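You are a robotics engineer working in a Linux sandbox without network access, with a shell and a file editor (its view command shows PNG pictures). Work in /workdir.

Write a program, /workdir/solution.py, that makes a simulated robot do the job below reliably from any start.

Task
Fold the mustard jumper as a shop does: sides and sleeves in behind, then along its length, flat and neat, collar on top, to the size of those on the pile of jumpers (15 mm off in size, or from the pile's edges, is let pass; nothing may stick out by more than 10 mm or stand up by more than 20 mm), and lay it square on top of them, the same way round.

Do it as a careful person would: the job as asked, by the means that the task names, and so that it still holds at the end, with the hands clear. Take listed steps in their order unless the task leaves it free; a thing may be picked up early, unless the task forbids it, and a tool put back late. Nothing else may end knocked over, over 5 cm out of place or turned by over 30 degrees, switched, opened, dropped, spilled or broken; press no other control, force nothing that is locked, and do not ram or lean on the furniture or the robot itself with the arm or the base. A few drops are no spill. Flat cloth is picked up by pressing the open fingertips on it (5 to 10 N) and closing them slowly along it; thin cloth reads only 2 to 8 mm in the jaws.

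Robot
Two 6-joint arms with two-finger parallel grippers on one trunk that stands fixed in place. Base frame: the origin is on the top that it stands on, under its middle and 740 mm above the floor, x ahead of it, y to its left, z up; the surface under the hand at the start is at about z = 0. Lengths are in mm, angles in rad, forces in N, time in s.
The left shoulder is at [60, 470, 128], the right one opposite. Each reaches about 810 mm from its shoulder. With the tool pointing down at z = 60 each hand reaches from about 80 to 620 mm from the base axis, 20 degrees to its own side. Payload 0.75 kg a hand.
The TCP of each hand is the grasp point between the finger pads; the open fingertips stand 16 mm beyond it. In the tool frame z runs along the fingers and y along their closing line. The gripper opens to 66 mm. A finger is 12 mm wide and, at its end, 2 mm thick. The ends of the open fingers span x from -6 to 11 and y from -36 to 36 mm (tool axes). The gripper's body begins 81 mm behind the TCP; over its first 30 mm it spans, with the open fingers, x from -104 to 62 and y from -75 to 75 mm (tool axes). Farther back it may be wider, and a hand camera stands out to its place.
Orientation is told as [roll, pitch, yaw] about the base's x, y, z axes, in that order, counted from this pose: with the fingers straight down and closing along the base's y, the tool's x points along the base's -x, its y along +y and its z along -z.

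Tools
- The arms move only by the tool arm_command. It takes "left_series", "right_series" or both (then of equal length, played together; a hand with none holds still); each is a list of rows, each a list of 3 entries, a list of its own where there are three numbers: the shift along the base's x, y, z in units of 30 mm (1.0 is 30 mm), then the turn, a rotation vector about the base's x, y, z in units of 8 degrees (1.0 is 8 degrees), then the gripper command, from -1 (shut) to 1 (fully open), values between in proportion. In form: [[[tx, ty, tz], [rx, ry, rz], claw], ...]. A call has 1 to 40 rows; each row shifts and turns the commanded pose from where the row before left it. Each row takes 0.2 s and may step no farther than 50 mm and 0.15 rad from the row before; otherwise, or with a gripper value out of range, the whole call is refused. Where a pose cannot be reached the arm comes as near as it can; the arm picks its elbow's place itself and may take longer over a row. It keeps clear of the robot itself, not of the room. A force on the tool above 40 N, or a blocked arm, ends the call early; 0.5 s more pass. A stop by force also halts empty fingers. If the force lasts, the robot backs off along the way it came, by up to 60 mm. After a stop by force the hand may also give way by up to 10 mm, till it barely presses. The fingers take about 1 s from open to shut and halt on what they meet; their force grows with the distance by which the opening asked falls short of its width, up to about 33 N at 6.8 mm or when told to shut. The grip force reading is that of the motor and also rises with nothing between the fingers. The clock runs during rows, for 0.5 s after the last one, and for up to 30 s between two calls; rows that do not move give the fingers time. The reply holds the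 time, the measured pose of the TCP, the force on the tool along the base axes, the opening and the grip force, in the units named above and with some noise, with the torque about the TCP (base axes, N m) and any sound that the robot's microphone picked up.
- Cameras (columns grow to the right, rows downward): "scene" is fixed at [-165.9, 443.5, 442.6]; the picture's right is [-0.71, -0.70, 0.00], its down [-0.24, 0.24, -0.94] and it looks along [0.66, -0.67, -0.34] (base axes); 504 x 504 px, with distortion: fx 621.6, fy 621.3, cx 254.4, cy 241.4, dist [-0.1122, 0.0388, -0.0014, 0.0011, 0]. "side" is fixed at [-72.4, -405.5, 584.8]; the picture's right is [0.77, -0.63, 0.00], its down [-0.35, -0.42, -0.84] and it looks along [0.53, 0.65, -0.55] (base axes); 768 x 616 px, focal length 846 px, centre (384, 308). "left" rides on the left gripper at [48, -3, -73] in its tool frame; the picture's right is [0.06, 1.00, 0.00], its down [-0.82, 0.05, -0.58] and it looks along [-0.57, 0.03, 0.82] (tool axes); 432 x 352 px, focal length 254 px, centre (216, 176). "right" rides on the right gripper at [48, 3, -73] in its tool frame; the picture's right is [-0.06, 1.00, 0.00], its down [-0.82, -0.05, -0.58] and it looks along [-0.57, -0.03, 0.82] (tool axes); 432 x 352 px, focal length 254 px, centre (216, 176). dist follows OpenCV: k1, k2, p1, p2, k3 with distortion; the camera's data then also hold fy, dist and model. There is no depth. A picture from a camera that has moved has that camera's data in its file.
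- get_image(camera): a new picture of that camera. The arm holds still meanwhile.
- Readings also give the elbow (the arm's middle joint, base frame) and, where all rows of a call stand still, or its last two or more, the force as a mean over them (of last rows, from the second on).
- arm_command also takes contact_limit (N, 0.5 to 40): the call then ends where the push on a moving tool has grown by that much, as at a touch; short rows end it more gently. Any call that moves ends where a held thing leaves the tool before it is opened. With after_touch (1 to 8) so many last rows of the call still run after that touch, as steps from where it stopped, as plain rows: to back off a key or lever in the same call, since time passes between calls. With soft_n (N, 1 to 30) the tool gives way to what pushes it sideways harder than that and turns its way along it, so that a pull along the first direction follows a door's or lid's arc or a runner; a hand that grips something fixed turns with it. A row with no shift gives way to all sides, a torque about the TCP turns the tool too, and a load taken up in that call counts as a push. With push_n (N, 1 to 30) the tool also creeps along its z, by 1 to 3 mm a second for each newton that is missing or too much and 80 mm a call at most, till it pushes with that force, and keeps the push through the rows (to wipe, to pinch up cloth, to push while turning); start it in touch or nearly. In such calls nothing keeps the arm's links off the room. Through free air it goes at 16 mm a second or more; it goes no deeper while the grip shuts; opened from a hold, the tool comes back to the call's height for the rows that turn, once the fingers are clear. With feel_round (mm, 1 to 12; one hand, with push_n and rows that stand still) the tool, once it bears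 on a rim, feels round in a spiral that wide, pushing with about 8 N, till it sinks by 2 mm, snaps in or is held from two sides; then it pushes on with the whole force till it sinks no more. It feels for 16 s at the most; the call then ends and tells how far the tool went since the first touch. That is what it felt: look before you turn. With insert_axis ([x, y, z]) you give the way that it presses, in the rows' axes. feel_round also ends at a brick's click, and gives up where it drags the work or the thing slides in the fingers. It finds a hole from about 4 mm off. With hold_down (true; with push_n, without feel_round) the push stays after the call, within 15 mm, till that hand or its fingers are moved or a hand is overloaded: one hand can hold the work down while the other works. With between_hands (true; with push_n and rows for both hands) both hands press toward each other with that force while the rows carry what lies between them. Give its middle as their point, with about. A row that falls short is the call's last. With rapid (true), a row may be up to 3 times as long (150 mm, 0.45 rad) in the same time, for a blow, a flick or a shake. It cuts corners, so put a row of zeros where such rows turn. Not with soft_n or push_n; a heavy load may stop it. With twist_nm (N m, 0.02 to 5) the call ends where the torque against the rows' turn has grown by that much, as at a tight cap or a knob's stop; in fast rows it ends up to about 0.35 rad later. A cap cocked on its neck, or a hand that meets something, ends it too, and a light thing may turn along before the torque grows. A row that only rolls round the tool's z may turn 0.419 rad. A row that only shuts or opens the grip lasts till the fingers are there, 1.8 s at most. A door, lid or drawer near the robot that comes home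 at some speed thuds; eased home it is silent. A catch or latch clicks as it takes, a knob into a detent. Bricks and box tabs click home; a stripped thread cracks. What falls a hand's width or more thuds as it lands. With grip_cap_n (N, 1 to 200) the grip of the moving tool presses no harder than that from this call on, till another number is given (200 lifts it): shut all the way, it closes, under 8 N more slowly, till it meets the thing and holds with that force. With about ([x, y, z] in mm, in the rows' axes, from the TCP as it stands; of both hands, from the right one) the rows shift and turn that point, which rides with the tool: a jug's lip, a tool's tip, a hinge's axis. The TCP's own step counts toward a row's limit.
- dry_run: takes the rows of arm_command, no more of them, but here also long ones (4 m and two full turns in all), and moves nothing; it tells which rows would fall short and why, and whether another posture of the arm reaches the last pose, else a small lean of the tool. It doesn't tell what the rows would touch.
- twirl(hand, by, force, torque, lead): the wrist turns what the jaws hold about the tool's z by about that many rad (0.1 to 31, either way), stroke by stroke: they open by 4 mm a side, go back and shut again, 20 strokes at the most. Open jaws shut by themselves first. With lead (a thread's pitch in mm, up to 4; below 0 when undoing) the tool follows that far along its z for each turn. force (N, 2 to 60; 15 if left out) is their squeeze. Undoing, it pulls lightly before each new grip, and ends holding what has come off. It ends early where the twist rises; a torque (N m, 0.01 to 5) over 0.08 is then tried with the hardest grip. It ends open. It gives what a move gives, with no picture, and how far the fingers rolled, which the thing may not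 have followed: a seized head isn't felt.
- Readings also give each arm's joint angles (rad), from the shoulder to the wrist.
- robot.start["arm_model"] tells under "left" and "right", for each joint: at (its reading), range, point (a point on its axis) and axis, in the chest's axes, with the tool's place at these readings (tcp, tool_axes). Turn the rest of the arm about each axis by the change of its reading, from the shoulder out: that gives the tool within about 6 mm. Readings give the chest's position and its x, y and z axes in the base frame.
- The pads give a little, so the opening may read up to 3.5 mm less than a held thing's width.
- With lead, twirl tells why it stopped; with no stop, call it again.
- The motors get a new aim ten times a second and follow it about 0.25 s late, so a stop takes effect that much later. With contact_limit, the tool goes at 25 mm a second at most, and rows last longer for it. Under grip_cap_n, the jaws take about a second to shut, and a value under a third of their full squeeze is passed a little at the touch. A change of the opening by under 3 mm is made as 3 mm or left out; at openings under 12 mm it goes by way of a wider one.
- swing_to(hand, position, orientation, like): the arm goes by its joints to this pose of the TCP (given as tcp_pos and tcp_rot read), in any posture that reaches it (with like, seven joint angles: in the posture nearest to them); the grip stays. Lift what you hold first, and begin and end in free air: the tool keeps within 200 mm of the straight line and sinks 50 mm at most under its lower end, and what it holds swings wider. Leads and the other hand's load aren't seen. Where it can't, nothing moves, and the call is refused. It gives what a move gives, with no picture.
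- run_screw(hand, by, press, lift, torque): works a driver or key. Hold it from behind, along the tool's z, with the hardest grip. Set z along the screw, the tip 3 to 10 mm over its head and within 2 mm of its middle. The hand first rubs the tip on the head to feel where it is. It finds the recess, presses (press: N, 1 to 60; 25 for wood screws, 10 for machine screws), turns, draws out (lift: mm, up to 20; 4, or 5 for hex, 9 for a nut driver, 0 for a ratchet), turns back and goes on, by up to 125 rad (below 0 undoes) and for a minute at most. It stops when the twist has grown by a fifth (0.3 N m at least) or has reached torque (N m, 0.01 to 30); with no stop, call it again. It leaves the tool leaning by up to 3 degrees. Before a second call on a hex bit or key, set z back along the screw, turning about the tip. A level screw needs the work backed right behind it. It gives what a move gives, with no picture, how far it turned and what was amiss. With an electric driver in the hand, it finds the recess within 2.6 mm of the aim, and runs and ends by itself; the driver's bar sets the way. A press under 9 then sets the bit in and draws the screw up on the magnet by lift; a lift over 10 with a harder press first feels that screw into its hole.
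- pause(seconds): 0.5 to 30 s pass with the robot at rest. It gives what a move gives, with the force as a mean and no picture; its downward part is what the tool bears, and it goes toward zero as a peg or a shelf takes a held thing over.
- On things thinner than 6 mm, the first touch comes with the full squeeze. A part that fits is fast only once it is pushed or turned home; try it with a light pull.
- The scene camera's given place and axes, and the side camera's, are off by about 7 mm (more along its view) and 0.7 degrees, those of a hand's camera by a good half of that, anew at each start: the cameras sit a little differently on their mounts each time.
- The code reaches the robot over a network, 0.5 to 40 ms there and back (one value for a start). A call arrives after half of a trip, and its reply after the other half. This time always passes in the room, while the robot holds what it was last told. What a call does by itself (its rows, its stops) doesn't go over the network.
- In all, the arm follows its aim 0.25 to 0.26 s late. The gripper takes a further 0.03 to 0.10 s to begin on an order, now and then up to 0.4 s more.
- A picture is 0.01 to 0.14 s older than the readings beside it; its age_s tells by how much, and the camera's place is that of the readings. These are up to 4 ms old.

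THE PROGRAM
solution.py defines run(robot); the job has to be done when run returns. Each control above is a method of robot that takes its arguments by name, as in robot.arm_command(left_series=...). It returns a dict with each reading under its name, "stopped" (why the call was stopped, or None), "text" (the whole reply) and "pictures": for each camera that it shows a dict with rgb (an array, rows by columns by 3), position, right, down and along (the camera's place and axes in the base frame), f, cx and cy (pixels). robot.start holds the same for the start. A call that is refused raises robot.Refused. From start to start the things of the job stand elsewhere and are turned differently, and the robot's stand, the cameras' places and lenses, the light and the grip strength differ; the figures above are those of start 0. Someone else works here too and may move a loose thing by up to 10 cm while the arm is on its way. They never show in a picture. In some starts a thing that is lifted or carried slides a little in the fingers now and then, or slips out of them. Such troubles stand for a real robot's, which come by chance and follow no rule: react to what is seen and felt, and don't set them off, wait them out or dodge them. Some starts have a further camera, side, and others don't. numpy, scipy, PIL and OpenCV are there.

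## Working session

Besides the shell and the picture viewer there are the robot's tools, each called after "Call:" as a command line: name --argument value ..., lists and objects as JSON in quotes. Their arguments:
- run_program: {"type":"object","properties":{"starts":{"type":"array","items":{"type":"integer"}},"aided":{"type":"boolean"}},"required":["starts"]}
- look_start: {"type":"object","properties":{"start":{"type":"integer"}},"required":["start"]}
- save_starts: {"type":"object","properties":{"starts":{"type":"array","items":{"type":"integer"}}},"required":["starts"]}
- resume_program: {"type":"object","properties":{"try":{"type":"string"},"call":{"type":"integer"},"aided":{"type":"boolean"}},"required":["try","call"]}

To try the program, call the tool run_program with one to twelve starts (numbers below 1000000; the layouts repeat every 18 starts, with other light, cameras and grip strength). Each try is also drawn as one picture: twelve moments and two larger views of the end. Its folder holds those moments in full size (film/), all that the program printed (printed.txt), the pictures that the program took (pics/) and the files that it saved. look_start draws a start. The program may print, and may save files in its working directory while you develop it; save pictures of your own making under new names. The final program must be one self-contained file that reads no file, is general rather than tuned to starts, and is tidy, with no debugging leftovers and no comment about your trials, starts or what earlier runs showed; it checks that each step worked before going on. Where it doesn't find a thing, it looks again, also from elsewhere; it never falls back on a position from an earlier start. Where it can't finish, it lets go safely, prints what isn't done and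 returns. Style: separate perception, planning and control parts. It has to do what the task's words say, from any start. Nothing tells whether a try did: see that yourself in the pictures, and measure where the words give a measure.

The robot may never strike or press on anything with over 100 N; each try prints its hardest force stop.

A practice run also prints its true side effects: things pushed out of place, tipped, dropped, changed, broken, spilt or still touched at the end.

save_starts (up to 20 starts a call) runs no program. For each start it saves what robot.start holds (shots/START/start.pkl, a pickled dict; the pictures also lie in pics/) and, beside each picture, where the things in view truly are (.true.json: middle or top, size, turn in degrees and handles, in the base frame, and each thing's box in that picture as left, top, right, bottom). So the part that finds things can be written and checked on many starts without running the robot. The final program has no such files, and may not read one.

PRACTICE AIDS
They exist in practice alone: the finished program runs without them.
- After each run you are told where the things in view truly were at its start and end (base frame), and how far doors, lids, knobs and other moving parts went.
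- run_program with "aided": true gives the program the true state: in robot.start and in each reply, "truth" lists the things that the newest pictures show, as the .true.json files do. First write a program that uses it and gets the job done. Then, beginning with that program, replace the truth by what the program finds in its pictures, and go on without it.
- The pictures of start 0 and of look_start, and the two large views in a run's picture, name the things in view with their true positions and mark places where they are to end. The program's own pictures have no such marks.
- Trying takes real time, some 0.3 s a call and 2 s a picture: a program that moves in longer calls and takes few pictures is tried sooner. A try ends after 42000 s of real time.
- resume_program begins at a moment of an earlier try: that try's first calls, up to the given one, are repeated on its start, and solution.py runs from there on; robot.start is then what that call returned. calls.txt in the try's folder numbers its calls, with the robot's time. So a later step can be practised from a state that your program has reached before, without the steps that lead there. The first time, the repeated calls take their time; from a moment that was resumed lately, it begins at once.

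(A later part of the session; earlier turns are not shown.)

View /tmp/s.png

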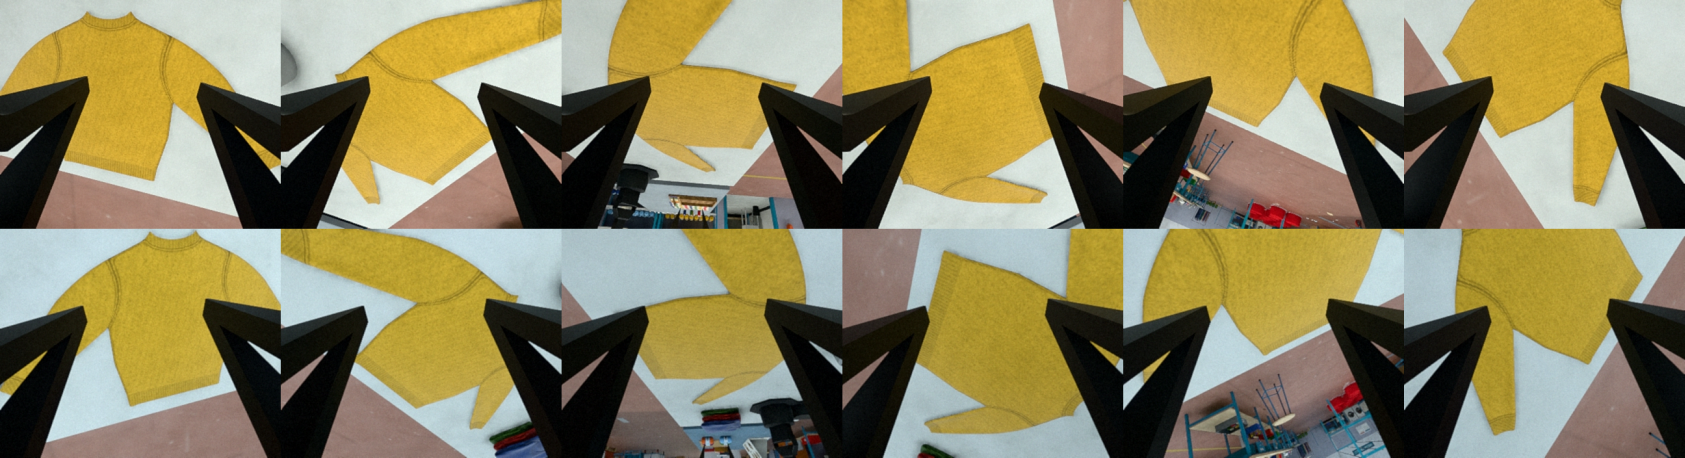

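```bash
cd /workdir; ls; ls dev runs; wc -l dev/*.py; cat dev/kin.py dev/core.py
```

```text
dev
pics
runs
shots
solution.py
start0
dev:
__pycache__
armfit.py
camerr.py
core.py
kin.py
layers.py
lib0.py
look.py
moves.py
outline.py
sheet.py
util.py

runs:
002_start1
003_start0
004_start6
005_start0
005_start1
005_start3
005_start9
006_start15
006_start6
006_start7
006_start9
007_start0
008_start27
008_start45
008_start63
008_start9
009_start45
010_start9
011_start9
012_start9
013_start9
014_start9
015_start9
016_start9
017_start9
018_start9
019_start9
020_start9
   53 dev/armfit.py
   38 dev/camerr.py
  191 dev/core.py
   30 dev/kin.py
   29 dev/layers.py
   62 dev/lib0.py
   54 dev/look.py
   54 dev/moves.py
   18 dev/outline.py
   28 dev/sheet.py
   27 dev/util.py
  584 total
import numpy as np
from scipy.spatial.transform import Rotation as Rot
def rv(v):
    v=np.asarray(v,float); a=np.linalg.norm(v)
    if a<1e-12: return np.eye(3)
    x,y,z=v/a; K=np.array([[0,-z,y],[z,0,-x],[-y,x,0]])
    return np.eye(3)+np.sin(a)*K+(1-np.cos(a))*K@K
J=[0,1,3,4,5,6]
class Kin:
    def __init__(s,start,h):
        m=start['arm_model'][h]; c=np.array(start['chest position'])
        s.at=np.array(m['at'])[J]; s.rng=np.array(m['range'])[J]; s.pt=np.array(m['point'])[J]+c
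        s.ax=np.array(m['axis'])[J]; s.ax/=np.linalg.norm(s.ax,axis=1)[:,None]
        s.tcp=np.array(m['tcp'])+c; s.R=Rot.from_matrix(np.array(m['tool_axes']).T).as_matrix()
    def chain(s,q):
        R=np.eye(3); t=np.zeros(3); P=[];A=[]
        for a,p,d in zip(s.ax,s.pt,q-s.at):
            P.append(R@p+t); A.append(R@a)
            Q=rv(a*d); t=R@(p-Q@p)+t; R=R@Q
        return R@s.tcp+t,R@s.R,np.array(P),np.array(A)
    def ik(s,p,R,q=None,it=60):
        q=(s.at if q is None else q).copy()
        for _ in range(it):
            t,Q,P,A=s.chain(q)
            e=np.r_[p-t,200*Rot.from_matrix(R@Q.T).as_rotvec()]
            if np.linalg.norm(e)<.2: break
            Jm=np.vstack([np.cross(A,t-P).T,200*A.T])
            d=np.linalg.solve(Jm.T@Jm+100*np.eye(6),Jm.T@e)
            q=np.clip(q+d*min(1,.3/np.abs(d).max()),s.rng[:,0],s.rng[:,1])
        return q,np.linalg.norm(e)
import numpy as np, cv2, pickle, time, os
from scipy.spatial.transform import Rotation as Rot
from scipy.optimize import least_squares
from kin import Kin, rv, J
import camerr, armfit
np.set_printoptions(linewidth=200,suppress=True,precision=1)
R0=np.diag([-1.,1,-1]); TIP=np.array([2.5,0,16.]); UP=np.array([0,0,1.])
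HANDS=('left','right')
def rpy2R(r): return Rot.from_euler('xyz',r).as_matrix()@R0
def logR(R): return Rot.from_matrix(R).as_rotvec()
def unit(v): v=np.asarray(v,float); return v/np.linalg.norm(v)
def p3(p,z): return np.array([p[0],p[1],z],float)
def down(yaw=0,lean=(0,0)):
    l=np.radians(lean); return rv([l[1],-l[0],0])@rv([0,0,np.radians(yaw)])@R0
def tool(yaw,pitch=0,roll=0):
    """deg. yaw: heading of the housing side; pitch: fingers point toward the heading; roll: fingers point to its left"""
    return rv([0,0,np.radians(yaw)])@rv([np.radians(roll),0,0])@rv([0,-np.radians(pitch),0])@R0
LOG=open('log.txt','a',buffering=1)
def log(*a): print(*a,file=LOG)
def angles(R):
    y,r,p=Rot.from_matrix(R@R0).as_euler('ZXY',degrees=True); return y,-p,r
def torques(t,R,P,A):
    tau=np.zeros(6); ms=[(P[1]+P[2])/2,(P[2]+P[4])/2,t-R[:,2]*110+R[:,0]*10]
    for j in range(6):
        for k,(c,m) in enumerate(zip(ms,(.8,.8,.9))):
            if j<=(1,3,5)[k]: tau[j]+=A[j]@np.cross((c-P[j])/1000,[0,0,-9.8*m])
    return tau
class Arm:
    def __init__(s,start,h):
        s.h=h; s.K=Kin(start,h); s.x=np.zeros(39); s.g=1.
    def dq(s,q):
        t,R,P,A=s.K.chain(q); return s.x[:6]+s.x[12:18]*torques(t,R,P,A)
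    def read(s,r):
        s.q=np.array(r[s.h+'_joint angles'])[J]; s.rp=np.array(r[s.h+'_tcp_pos']); s.rR=rpy2R(r[s.h+'_tcp_rot'])
        t,R,_,_=s.K.chain(s.q); t2,R2,_,_=s.K.chain(s.q+s.dq(s.q))
        s.R=R2@R.T@s.rR; s.tcp=s.rp+t2-t; s.p=s.tcp+s.R@TIP
        s.gap=r[s.h+'_finger_gap']; s.F=np.array(r[s.h+'_force'])
    def toread(s,p,R,q):
        qt,e=s.K.ik(p-R@TIP,R,q+s.dq(q)); q=qt-s.dq(qt); t,Q,_,_=s.K.chain(q); return t,Q,q,e
class Bot:
    def __init__(s,robot,ck=None):
        s.robot=robot
        if ck: s.__dict__.update(pickle.load(open(ck,'rb'))); s.take(robot.start); return
        s.arm={h:Arm(robot.start,h) for h in HANDS}; s.calls=0; s.n=0; s.take(robot.start); s.truth=robot.start.get('truth'); s.mem={}
        for h in HANDS: s.sync(h)
    def save(s,name):
        pickle.dump({k:v for k,v in s.__dict__.items() if k not in('robot','r')},open(f'ck_{name}.pk','wb')); log('CHECKPOINT',name,s.calls)
    def take(s,r):
        s.r=r
        if 'left_tcp_pos' in r:
            for a in s.arm.values(): a.read(r)
    def sync(s,h):
        a=s.arm[h]; a.cp,a.cR=a.rp.copy(),a.rR.copy(); a.aim=(a.p.copy(),a.R.copy()); a.bias=np.zeros(3); a.rbias=np.zeros(3)
    def log(s,tag,hs=HANDS):
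        log(tag,'t',s.r.get('t'),*[f"| {h[0]} {a.p} e {a.p-a.aim[0]} Fz {a.F[2]} gap {a.gap}" for h in hs for a in [s.arm[h]]])
    def send(s,**kw):
        s.calls+=1; s.take(s.robot.arm_command(**kw))
        if s.r['stopped']: log('STOP',s.r['stopped'])
        for l in s.r['text'].split('\n'):
            if not l.startswith(('t:','left_','right_','chest','left joints','right joints','stopped in','stops so far')): log('   TEXT',l)
    def rows(s,paths,grips=None,**kw):
        n=len(next(iter(paths.values()))); cmds={}
        for h,P in paths.items():
            a=s.arm[h]; q=a.q; C=[]; warned=False
            for p,R in P:
                t,Q,q,e=a.toread(p,R,q)
                if e>2 and not warned: warned=True; log('UNREACHABLE',h,p,round(e,1),np.round(q,2).tolist())
                C.append((t+a.bias,rv(a.rbias)@Q))
            cmds[h]=C
        for i0 in range(0,n,40):
            args={}
            for h,C in cmds.items():
                a=s.arm[h]; rows=[]
                for i in range(i0,min(n,i0+40)):
                    if grips and h in grips: a.g=float(grips[h][i] if np.ndim(grips[h]) else grips[h])
                    d=C[i][0]-a.cp; w=logR(C[i][1]@a.cR.T)
                    d*=min(1,49/max(np.linalg.norm(d),1e-9)); w*=min(1,.148/max(np.linalg.norm(w),1e-9))
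                    if np.linalg.norm(d)<.3 and np.linalg.norm(w)<.002: d*=0; w*=0
                    rows.append([(d/30).tolist(),(w/np.radians(8)).tolist(),a.g]); a.cp=a.cp+d; a.cR=rv(w)@a.cR; a.aim=paths[h][i]
                args[h+'_series']=rows
            s.send(**args,**kw)
            bad=[h for h in paths if s.r['stopped'] or np.linalg.norm(s.arm[h].cp-s.arm[h].rp)>45]
            if bad:
                s.log('RESYNC',bad)
                for h in bad: s.sync(h)
                return False
        return True
    def move(s,tg,step=35,rstep=.13,grips=None,hold=0,**kw):
        ways={}
        for h,W in tg.items():
            if isinstance(W,tuple): W=[W]
            L=[s.arm[h].aim]
            for p,R in W: L.append((np.array(p,float) if p is not None else L[-1][0],R if R is not None else L[-1][1]))
            ways[h]=L
        m=len(next(iter(ways.values()))); paths={h:[] for h in ways}
        for k in range(1,m):
            n=max([1]+[int(np.ceil(max(np.linalg.norm(L[k][0]-L[k-1][0])/step,np.linalg.norm(logR(L[k][1]@L[k-1][1].T))/rstep)-1e-6)) for L in ways.values()])
            for h,L in ways.items():
                w=logR(L[k][1]@L[k-1][1].T)
                paths[h]+=[(L[k-1][0]+(L[k][0]-L[k-1][0])*i/n,rv(w*i/n)@L[k-1][1]) for i in range(1,n+1)]
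        for h in paths: paths[h]+=[paths[h][-1]]*hold
        return s.rows(paths,grips,**kw)
    def settle(s,hs,tol=1.5,n=3,z=True):
        for _ in range(n):
            go=[]
            for h in hs:
                a=s.arm[h]; e=(a.aim[0]-a.p)*[1,1,z]; w=logR(a.aim[1]@a.R.T)
                if np.linalg.norm(e)>tol or np.linalg.norm(w)>.03:
                    a.bias=np.clip(a.bias+(a.aim[0]-a.R@TIP-a.tcp)*[1,1,z],-15,15); a.rbias=np.clip(a.rbias+.7*w,-.06,.06); go.append(h)
            if not go: return
            s.rows({h:[s.arm[h].aim] for h in go})
    def grip(s,hs,mm,n=3,**kw):
        g=mm/33-1
        return s.rows({h:[s.arm[h].aim]*n for h in hs},{h:np.linspace(s.arm[h].g,g,n+1)[1:] for h in hs},**kw)
    def pic(s,c):
        s.calls+=1; r=s.robot.get_image(camera=c); p=dict(r['pictures'][c]); s.truth=r.get('truth')
        if c in HANDS:
            a=s.arm[c]; t,R,P,A=a.K.chain(a.q); v=dict(p=p,q=a.q,P=P,A=A,R=R,t=t,tau=torques(t,R,P,A),dir=0,qm=a.q); s.view=v
            p=camerr.adj(p,armfit.model(v,a.x))
        return p
    def snap(s,tag,cams=('side',)):
        for c in cams:
            p=s.pic(c); pickle.dump(dict(pic=p,truth=s.truth,tips={h:(a.p,a.R) for h,a in s.arm.items()}),open(f'{s.n:02d}_{tag}_{c}.pkl','wb'))
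        s.n+=1; return p
    def logtruth(s,tag):
        for t in s.truth or []:
            if 'must' in t['name']: log('  truth',tag,*[np.array(t[k]).astype(int).tolist() for k in('centre','corners','top_z','neck')])
    def calibrate(s):
        tr=[t for t in s.truth if 'must' in t['name']][0]; S=armfit.sdf(camerr.world(tr))
        n=np.array(tr['neck'][:2]); c=np.array(tr['own_corners'])[:,:2]; v=unit(c[0]-c[1]); u=np.array([v[1],-v[0]])
        s.mem['frame']=(n,u,v); cx,cy=n+u*180
        V={h:[] for h in HANDS}
        for (x,y,z),(yaw,pitch,roll) in (((-90,150,260),(0,-15,-15)),((-70,230,230),(-60,0,0)),((20,260,150),(-90,15,0)),((70,150,200),(-120,-10,15)),((-130,120,170),(10,20,-20)),((-60,130,250),(50,-20,-20))):
            s.move({h:((cx+x,sg*y+cy*.5,z),tool(sg*yaw,pitch,sg*roll)) for h,sg in zip(HANDS,(1,-1))},step=45,hold=1)
            for h in HANDS:
                s.pic(h); vw=s.view
                try: vw['uv']=camerr.edge(vw['p'])[::2]; V[h].append(vw)
                except Exception: pass
        sig=np.r_[[.04]*6,[4]*3,[.01]*3,np.zeros(27)]; sig[[13,14,16]]=.004
        for h in HANDS:
            x,e=armfit.solve(V[h],S,sig); s.arm[h].x=x; log(h,np.degrees(x[:6]),x[6:9],np.degrees(x[12:18]),e)
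            s.arm[h].read(s.r); s.sync(h)
    def W(s,u,v,z=0):
        n,a,b=s.mem['frame']; return p3(n+a*u+b*v,z)
    def heading(s): a=s.mem['frame'][1]; return np.degrees(np.arctan2(a[1],a[0]))
    def lean(s,h,p,yaw,pitch=0,roll=0,wp=40.,wr=15.):
        """orientation near the wish that keeps the wrist in easy reach"""
        S=s.arm[h].K.pt[1]
        P,Rl=np.meshgrid(np.arange(-30,51,1.),np.arange(-60,61,1.)); a,b=np.radians(P),np.radians(Rl)
        z=np.stack([np.sin(a),np.cos(a)*np.sin(b),-np.cos(a)*np.cos(b)],-1)@rv([0,0,np.radians(yaw)]).T
        w=p-216*z-S; d=np.linalg.norm(w,axis=-1); r=np.linalg.norm(w[...,:2],axis=-1)
        el=np.arctan2(w[...,2],r)-np.arccos(np.clip((d*d+300**2-305.8**2)/(2*300*d),-1,1))
        f=np.concatenate([w[...,:2]/r[...,None]*np.cos(el)[...,None],np.sin(el)[...,None]],-1)
        bend=np.arccos(np.clip((f*z).sum(-1),-1,1))
        c=((P-pitch)/wp)**2+((Rl-roll)/wr)**2+(np.maximum(0,d-575)/4)**2+(np.maximum(0,bend-2.05)/.02)**2+(np.maximum(0,190-r)/10)**2
        k=np.unravel_index(c.argmin(),c.shape); return tool(yaw,P[k],Rl[k])
    def press(s,hs,z0,force=6,deep=20):
        hs=list(hs); F0={h:s.arm[h].F[2] for h in hs}; go=list(hs)
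        s.move({h:(p3(s.arm[h].aim[0],z0+3),None) for h in hs},step=6)
        while True:
            go=[h for h in go for a in [s.arm[h]] if a.F[2]-F0[h]<force and a.p[2]-a.aim[0][2]<deep and a.aim[0][2]>-25]
            if not go: break
            s.move({h:(a.aim[0]-UP*np.interp(np.linalg.norm(a.p-a.K.pt[1]),[380,600],[2.5,6]),None) for h in go for a in [s.arm[h]]})
    def pinch(s,tg,opening=30,z0=2,snap=None,clear=45,force=6):
        hs=list(tg)
        s.move({h:[(p3(p,z0+clear+30),s.lean(h,p3(p,z0+clear+30),*angles(R))),(p3(p,z0+clear),R)] for h,(p,R) in tg.items()},grips={h:opening/33-1 for h in hs},step=45)
        s.move({h:(p3(p,z0+16),R) for h,(p,R) in tg.items()},step=16); s.settle(hs,z=False)
        s.press(hs,z0,force)
        if snap: s.snap('pressed',snap)
        s.grip(hs,0,1); s.grip(hs,0,1); s.log('shut',hs)
        if snap: s.snap('shut',snap)
        for h in hs: a=s.arm[h]; a.aim=(p3(a.aim[0],z0+2),a.aim[1])
    def letgo(s,hs,mm=22,up=60,away=(0,0)):
        s.grip(hs,mm,1); s.move({h:(p,s.lean(h,p,*angles(s.arm[h].aim[1]))) for h in hs for p in [s.arm[h].aim[0]+p3(away,up)]},step=15)
    def park(s,hs=HANDS):
        s.move({h:[(p,s.lean(h,p,*angles(s.arm[h].aim[1]))),((270,300 if h=='left' else -300,220),tool(0))] for h in hs for p in [p3(s.arm[h].aim[0],max(110,s.arm[h].aim[0][2]))]},step=45)
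    def top(s,tag,h='left',u=180,v=0,z=300,stereo=False):
        sg=1 if h=='left' else -1
        for du in ((-30,30) if stereo else (0,)):
            p=s.W(u+du,v+sg*75,z-90); R=s.lean(h,p,-sg*90+s.heading(),0)
            s.move({h:(p,R)},grips={h:1},step=45,hold=1); pic=s.snap(tag,(h,))
        return pic
def tri(a,b,hgt,n=12,z0=4,z1=8,power=1.4):
    t=np.linspace(0,np.pi,n+1)[1:]; c,sn=np.cos(t),np.sin(t); k=(np.abs(c)**power+np.abs(sn)**power)**(-1/power)
    return [p3((a+b)/2-(b-a)/2*x,z0+(z1-z0)*w+hgt*y) for x,y,w in zip(c*k,sn*k,t/np.pi)]
def mirror(p,a,ang):
    n=np.array([-np.sin(np.radians(ang)),np.cos(np.radians(ang))]); p=np.array(p,float); return p-2*((p-a)@n)*n
def arc(a,b,h,n=10,z0=4,z1=8):
    return [p3(a+(b-a)*(1-np.cos(t))/2,z0+(z1-z0)*t/np.pi+h*np.sin(t)) for t in np.linspace(0,np.pi,n+1)[1:]]
def variant(robot):
    return int(os.getcwd().split('start')[-1].split('_')[0])
```

```bash
cd /workdir; cat dev/look.py dev/moves.py dev/armfit.py
```

```text
from core import *
from util import project
from scipy.spatial import cKDTree
from scipy.ndimage import map_coordinates
X0,X1,Y0,Y1=0,700,-560,760
GX,GY=np.meshgrid(np.arange(X0,X1,1.),np.arange(Y0,Y1,1.),indexing='ij')
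def classes(rgb):
    big=cv2.resize(rgb,None,fx=2,fy=2,interpolation=cv2.INTER_CUBIC); h=cv2.cvtColor(big,cv2.COLOR_RGB2HSV)
    m=((h[...,0]>12)&(h[...,0]<34)&(h[...,1]>120)&(h[...,2]>60)).astype(np.uint8)
    dark=cv2.morphologyEx((big.max(2)<85).astype(np.uint8),cv2.MORPH_OPEN,np.ones((7,7)))
    dark=cv2.dilate(dark,np.ones((15,15))); dark[:4]=dark[-4:]=1; dark[:,:4]=dark[:,-4:]=1
    return np.where(dark,0,np.where(m,2,1)).astype(np.uint8)
def hull(pics,z=4):
    yes=np.zeros(GX.shape,bool); no=yes.copy(); col=np.zeros(GX.shape+(3,),np.uint8); best=np.full(GX.shape,1e9)
    for p in pics:
        uv=np.nan_to_num(project(p,np.stack([GX,GY,np.full_like(GX,z)],-1)),nan=-10).astype(np.float32)
        c=cv2.remap(classes(p['rgb']),uv[...,0]*2-.5,uv[...,1]*2-.5,cv2.INTER_NEAREST); yes|=c==2; no|=c==1
        d=np.hypot(GX-p['position'][0],GY-p['position'][1]); k=(c>0)&(d<best); best[k]=d[k]
        col[k]=cv2.remap(p['rgb'],uv[...,0]-.5,uv[...,1]-.5,cv2.INTER_CUBIC)[k]
    m=cv2.morphologyEx((yes&~no).astype(np.uint8),cv2.MORPH_CLOSE,np.ones((5,5)))
    c=max(cv2.findContours(m,0,1)[0],key=cv2.contourArea)[:,0]
    seen=cv2.dilate(no.astype(np.uint8),np.ones((5,5)))[c[:,1],c[:,0]]>0
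    return c[:,::-1]+[X0,Y0],seen,col
def survey(b,tag,u=180,v=0,half=150,z=330,hs=HANDS,zh=4):
    H=b.heading(); tg={}
    for h in hs:
        sg=1 if h=='left' else -1; p=b.W(u,v+sg*half,z); a=b.arm[h].aim; p0=p3(a[0],max(a[0][2],110))
        tg[h]=[(p0,b.lean(h,p0,*angles(a[1]))),(p,b.lean(h,p,H-sg*90,0))]
    b.move(tg,grips={h:1 for h in hs},step=48,rstep=.145,hold=1)
    pics=[b.pic(h) for h in hs]; C,seen,col=hull(pics,zh)
    pickle.dump(dict(pics=pics,C=C,seen=seen,truth=b.truth),open(f'{b.n:02d}_{tag}_map.pkl','wb')); b.n+=1
    b.logtruth(tag)
    return C.astype(float),seen
def local(b,C):
    n,a,c=b.mem['frame']; return (C-n)@np.stack([a,c],1)
def refit(b,C,keep):
    T=camerr.dense(camerr.O,2); T=T[keep(T[:,0],T[:,1])]; L=local(b,C); K=cKDTree(L)
    def tr(x): c,s=np.cos(x[2]),np.sin(x[2]); return T@np.array([[c,s],[-s,c]])+x[:2]
    x=np.zeros(3)
    for sc in(10,2): x=least_squares(lambda x:K.query(tr(x))[0],x,loss='soft_l1',f_scale=sc,x_scale=[1,1,.005],diff_step=None).x
    n,a,c=b.mem['frame']; a2=a*np.cos(x[2])+c*np.sin(x[2])
    b.mem['frame']=(n+a*x[0]+c*x[1],a2,np.array([-a2[1],a2[0]])); log('refit',x[:2],np.degrees(x[2]).round(1),np.median(K.query(tr(x))[0]).round(1))
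def edges(L,us):
    return np.array([[L[k,1].max(),L[k,1].min()] if k.any() else [np.nan]*2 for u in us for k in [np.abs(L[:,0]-u)<4]]).T
def ends(L,vs):
    return np.array([[L[k,0].min(),L[k,0].max()] if k.any() else [np.nan]*2 for v in vs for k in [np.abs(L[:,1]-v)<4]]).T

def stripfit(b,C,seen,u0=40,u1=340):
    for _ in range(2):
        L=local(b,C[seen]); k=(L[:,0]>u0)&(L[:,0]<u1); m=np.median(L[:,1])
        m=(L[k,1].max()+L[k,1].min())/2
        p=(np.polyfit(*L[k&(L[:,1]>m)].T,1)+np.polyfit(*L[k&(L[:,1]<m)].T,1))/2
        n,a,c=b.mem['frame']; a2=unit(a+c*p[0]); b.mem['frame']=(n+c*p[1],a2,np.array([-a2[1],a2[0]]))
    return local(b,C)
from look import *
def final(b,c,d,a,tag):
    h='left'; p=p3(c-d*10,300); b.move({h:(p,b.lean(h,p,a,-12))},grips={h:1},hold=1); b.snap(tag,(h,)); b.logtruth(tag); b.snap(tag)
def dirs(a): d=np.array([np.cos(np.radians(a)),np.sin(np.radians(a))]); return d,np.array([-d[1],d[0]])

def scoop(b,h,e,R,bite=30,z0=0,snap=()):
    a=b.arm[h]; y=R[:,1]*-np.sign(R[2,1]); out=unit(p3(y,0)); e=p3(e,z0)
    mid=lambda low,gap:low-y*(gap/2+1)
    b.move({h:[(mid(e+out*12+UP*70,66),R),(mid(e+out*12+UP*12,66),R)]},grips={h:1},step=40); b.settle([h],z=False)
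    F0=a.F[2]; tipz=lambda:(a.p+y*34)[2]
    for _ in range(12):
        z=tipz(); b.move({h:(a.aim[0]-UP*np.clip((z-z0)*.6,2,6),R)})
        if a.F[2]-F0>4 and z<z0+8 or tipz()<z0-4: break
    b.log('down',[h]); zt=tipz(); low=a.aim[0]+y*34+UP*2.5
    low=low-out*24; b.move({h:(mid(low,66),R)},step=6); b.log('in',[h]); log('tip',zt,tipz()); b.snap('in',snap)
    gaps=np.linspace(66,22,8)[1:]; lag=np.r_[66,gaps[:-1]]
    b.rows({h:[(mid(low-out*(bite-12)*(i+1)/7+UP*min(i+1,4),g),R) for i,g in enumerate(lag)]},{h:gaps/33-1})
    b.rows({h:[(mid(low-out*(bite-12)+UP*6,22),R)]},{h:-1}); b.grip([h],0,1); b.log('shut',[h]); b.snap('shut',snap)
def slide(b,h,p,q,y0,y1,force=4,z0=22,rstep=.12):
    b.move({h:[(p3(p,z0+80),b.lean(h,p3(p,z0+80),y0)),(p3(p,z0+25),b.lean(h,p3(p,z0),y0))]},grips={h:1},step=45); b.settle([h],z=False)
    b.press([h],z0,force); b.log('pressed',[h]); z=b.arm[h].aim[0][2]; n=int(max(np.linalg.norm((q-p)[:2])/15,np.radians(abs(y1-y0))/rstep))+1
    b.move({h:[(x,b.lean(h,x,y0+(y1-y0)*t)) for t in np.linspace(0,1,n+1)[1:] for x in [p3(p+(q-p)*t,z)]]},step=20,rstep=.145); b.log('slid',[h])
    x=p3(q,z0+70); b.move({h:(x,b.lean(h,x,y1))})
def setframe(b,c,a): d,n=dirs(a); b.mem['frame']=(c[:2]-d*90,d,n)
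def look1(b,tag,zh=10,z=300):
    h="left"; p=b.W(20,0,z); b.move({h:(p,b.lean(h,p,b.heading(),-10))},grips={h:1},step=45,hold=1)
    pics=[b.pic(h)]; C,seen,col=hull(pics,zh); pickle.dump(dict(pics=pics,C=C,seen=seen,truth=b.truth),open(f'{b.n:02d}_{tag}_map.pkl','wb')); b.n+=1; b.logtruth(tag)
    return C.astype(float),seen


def pile(b):
    T={t['name'].split()[1]:t for t in b.truth if 'fold' in t['name']}
    log('pile',*[(k[0],t['centre'],t['yaw']-90) for k,t in T.items()]); return {k:(np.array(t['centre'][:2]),t['yaw']-90) for k,t in T.items()}
def glide(b,h,P,Y,force=4,z0=22):
    p=P[0]; b.move({h:[(p3(p,z0+80),b.lean(h,p3(p,z0+80),Y[0])),(p3(p,z0+25),b.lean(h,p3(p,z0),Y[0]))]},grips={h:1},step=45); b.settle([h],z=False)
    b.press([h],z0,force); b.log('pressed',[h]); z=b.arm[h].aim[0][2]
    b.move({h:[(x,b.lean(h,x,y)) for p,y in zip(P[1:],Y[1:]) for x in [p3(p,z)]]},step=30,rstep=.145); b.log('slid',[h])
    x=p3(P[-1],z0+70); b.move({h:(x,b.lean(h,x,Y[-1]))})
def push(b,h,C,Y,side,pitch=28,z=13):
    """C,Y: centres and yaws; side: +1 from the left face, -1 from the right"""
    pose=lambda c,y,back,z:(p3(c+dirs(y)[1]*side*(92+3+back),z),tool(y-90,side*pitch))
    b.move({h:[pose(C[0],Y[0],40,150),pose(C[0],Y[0],18,z+6)]},grips={h:1},step=45); b.move({h:pose(C[0],Y[0],14,z)}); b.settle([h]); b.log('ready',[h])
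    b.move({h:[pose(c,y,0,z) for c,y in zip(C,Y)]},step=14); b.log('pushed',[h])
    b.move({h:[pose(C[-1],Y[-1],20,z+5),pose(C[-1],Y[-1],45,160)]},step=30)
def lookat(b,c,a,tag,z=330):
    h='left'; p=p3(c-dirs(a)[0]*70,z); b.move({h:(p,b.lean(h,p,a,-10))},grips={h:1},step=45,hold=1); b.snap(tag,(h,)); b.logtruth(tag); return pile(b)
def boxfit(b,C,seen,a):
    """rectangle nearest to heading a"""
    P=C[seen]; best=None
    for t in np.arange(a-44,a+45,1.):
        d,n=dirs(t); u,v=P@d,P@n; lo,hi=np.percentile(u,[4,96]); l2,h2=np.percentile(v,[4,96])
        e=np.minimum(np.min(np.abs([u-lo,u-hi,v-l2,v-h2]),0),10).mean()
        if best is None or e<best[0]: best=(e,t,d*(lo+hi)/2+n*(l2+h2)/2,hi-lo,h2-l2)
    log('box',np.round(best[1]),best[2],round(best[3]),round(best[4])); setframe(b,best[2],best[1]); return best[1:]
from camerr import *
from kin import *
from lib0 import rpy2R
import sys
from scipy.ndimage import distance_transform_edt, map_coordinates
np.set_printoptions(linewidth=200,suppress=True,precision=2)
def sdf(W):
    m=np.zeros((2000,2400),np.uint8); P=((W-[-100,-600])*2)[:,::-1]
    cv2.fillPoly(m,[np.round(P*16).astype(np.int32)],1,shift=4)
    D=(distance_transform_edt(1-m)-distance_transform_edt(m))/2
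    D=cv2.GaussianBlur(D,(0,0),1.5)
    return lambda X: map_coordinates(D,((X-[-100,-600])*2).T,order=1,mode='nearest')
def load(run,h):
    st=pickle.load(open(run+'/start.pkl','rb')); K=Kin(st,h); V=[]; qp=K.at
    for f in sorted(glob.glob(f'{run}/*_cal_{h}.pkl')):
        d=pickle.load(open(f,'rb')); p=d['pic']; r=d['r']; q=np.array(r[h+'_joint angles'])[J]
        t,R,P,A=K.chain(q)
        tau=np.zeros(6); ms=[(P[1]+P[2])/2,(P[2]+P[4])/2,t-R[:,2]*110+R[:,0]*10]; 
        for j in range(6):
            for k,(c,m) in enumerate(zip(ms,(.8,.8,.9))):
                if j<=(1,3,5)[k]: tau[j]+=A[j]@np.cross((c-P[j])/1000,[0,0,-9.8*m])
        try: uv=edge(p)
        except Exception: qp=q; continue
        if len(uv)>30: V.append(dict(p=p,uv=uv[::2],q=q,P=P,A=A,R=R,t=t,tau=tau,dir=np.sign(q-qp),dq=q-qp,fk=np.array(r[h+'_tcp_pos'])-t))
        qp=q
    tr=[t for t in st['truth'] if 'must' in t['name']][0]
    return V,sdf(world(tr))
def corr(v,dq,mount):
    c=v['p']['position']; w=dq@v['A']; d=dq@np.cross(v['A'],c-v['P'])
    return np.r_[d+v['R']@mount[:3],w+v['R']@mount[3:]]
def res(v,x,S):
    q=adj(v['p'],x); X=back(q,v['uv']); return S(X[:,:2])*250/np.linalg.norm(X-q['position'],axis=1)
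def model(v,x):
    dq=x[:6]+x[12:18]*v['tau']+x[18:24]*v['dir']+x[27:33]*np.tanh(v['tau']/.03)+x[33:39]*(v['q']-v['qm'])
    c=corr(v,dq,x[6:12]); c[:3]+=x[24:27]; return c
def solve(V,S,sig):
    qm=np.mean([v['q'] for v in V],0)
    for v in V: v['qm']=qm
    on=sig>0; z=np.zeros(on.sum())
    def full(z): x=np.zeros(len(sig)); x[on]=z*sig[on]; return x
    for sc in(8,1):
        z=least_squares(lambda z:np.concatenate([res(v,model(v,full(z)),S) for v in V]+[z]),z,loss='soft_l1',f_scale=sc,max_nfev=15).x
    x=full(z); return x,np.array([np.sqrt(np.mean(np.minimum(res(v,model(v,x),S)**2,100))) for v in V])
if __name__=='__main__':
  for run in sorted(glob.glob('../runs/005*'))[:3]:
    for h in('left','right'):
        V,S=load(run,h); print(run,h,len(V),'fk diff',np.abs([v['fk'] for v in V]).max(0))
        base=np.r_[[.04]*6,[4]*3,[.01]*3,np.zeros(27)]
        for name,idx in(('off',[]),('sag',[13,14,16]),('sag+dir',[13,14,16,*range(18,24)]),('all',list(range(12,39)))):
            sig=base.copy(); sig[idx]=.02
            if name=='all': sig[24:27]=3
            x,e=solve(V,S,sig); print(' ',name,'rms',e.mean().round(2),e.max().round(2),'off',np.degrees(x[:6]),'mount',x[6:9],np.degrees(x[9:12]))
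            if name=='all': print('     sag',np.degrees(x[12:18]),'dir',np.degrees(x[18:24]),'base',x[24:27],'gsign',np.degrees(x[27:33]),'gain',np.degrees(x[33:]))
```

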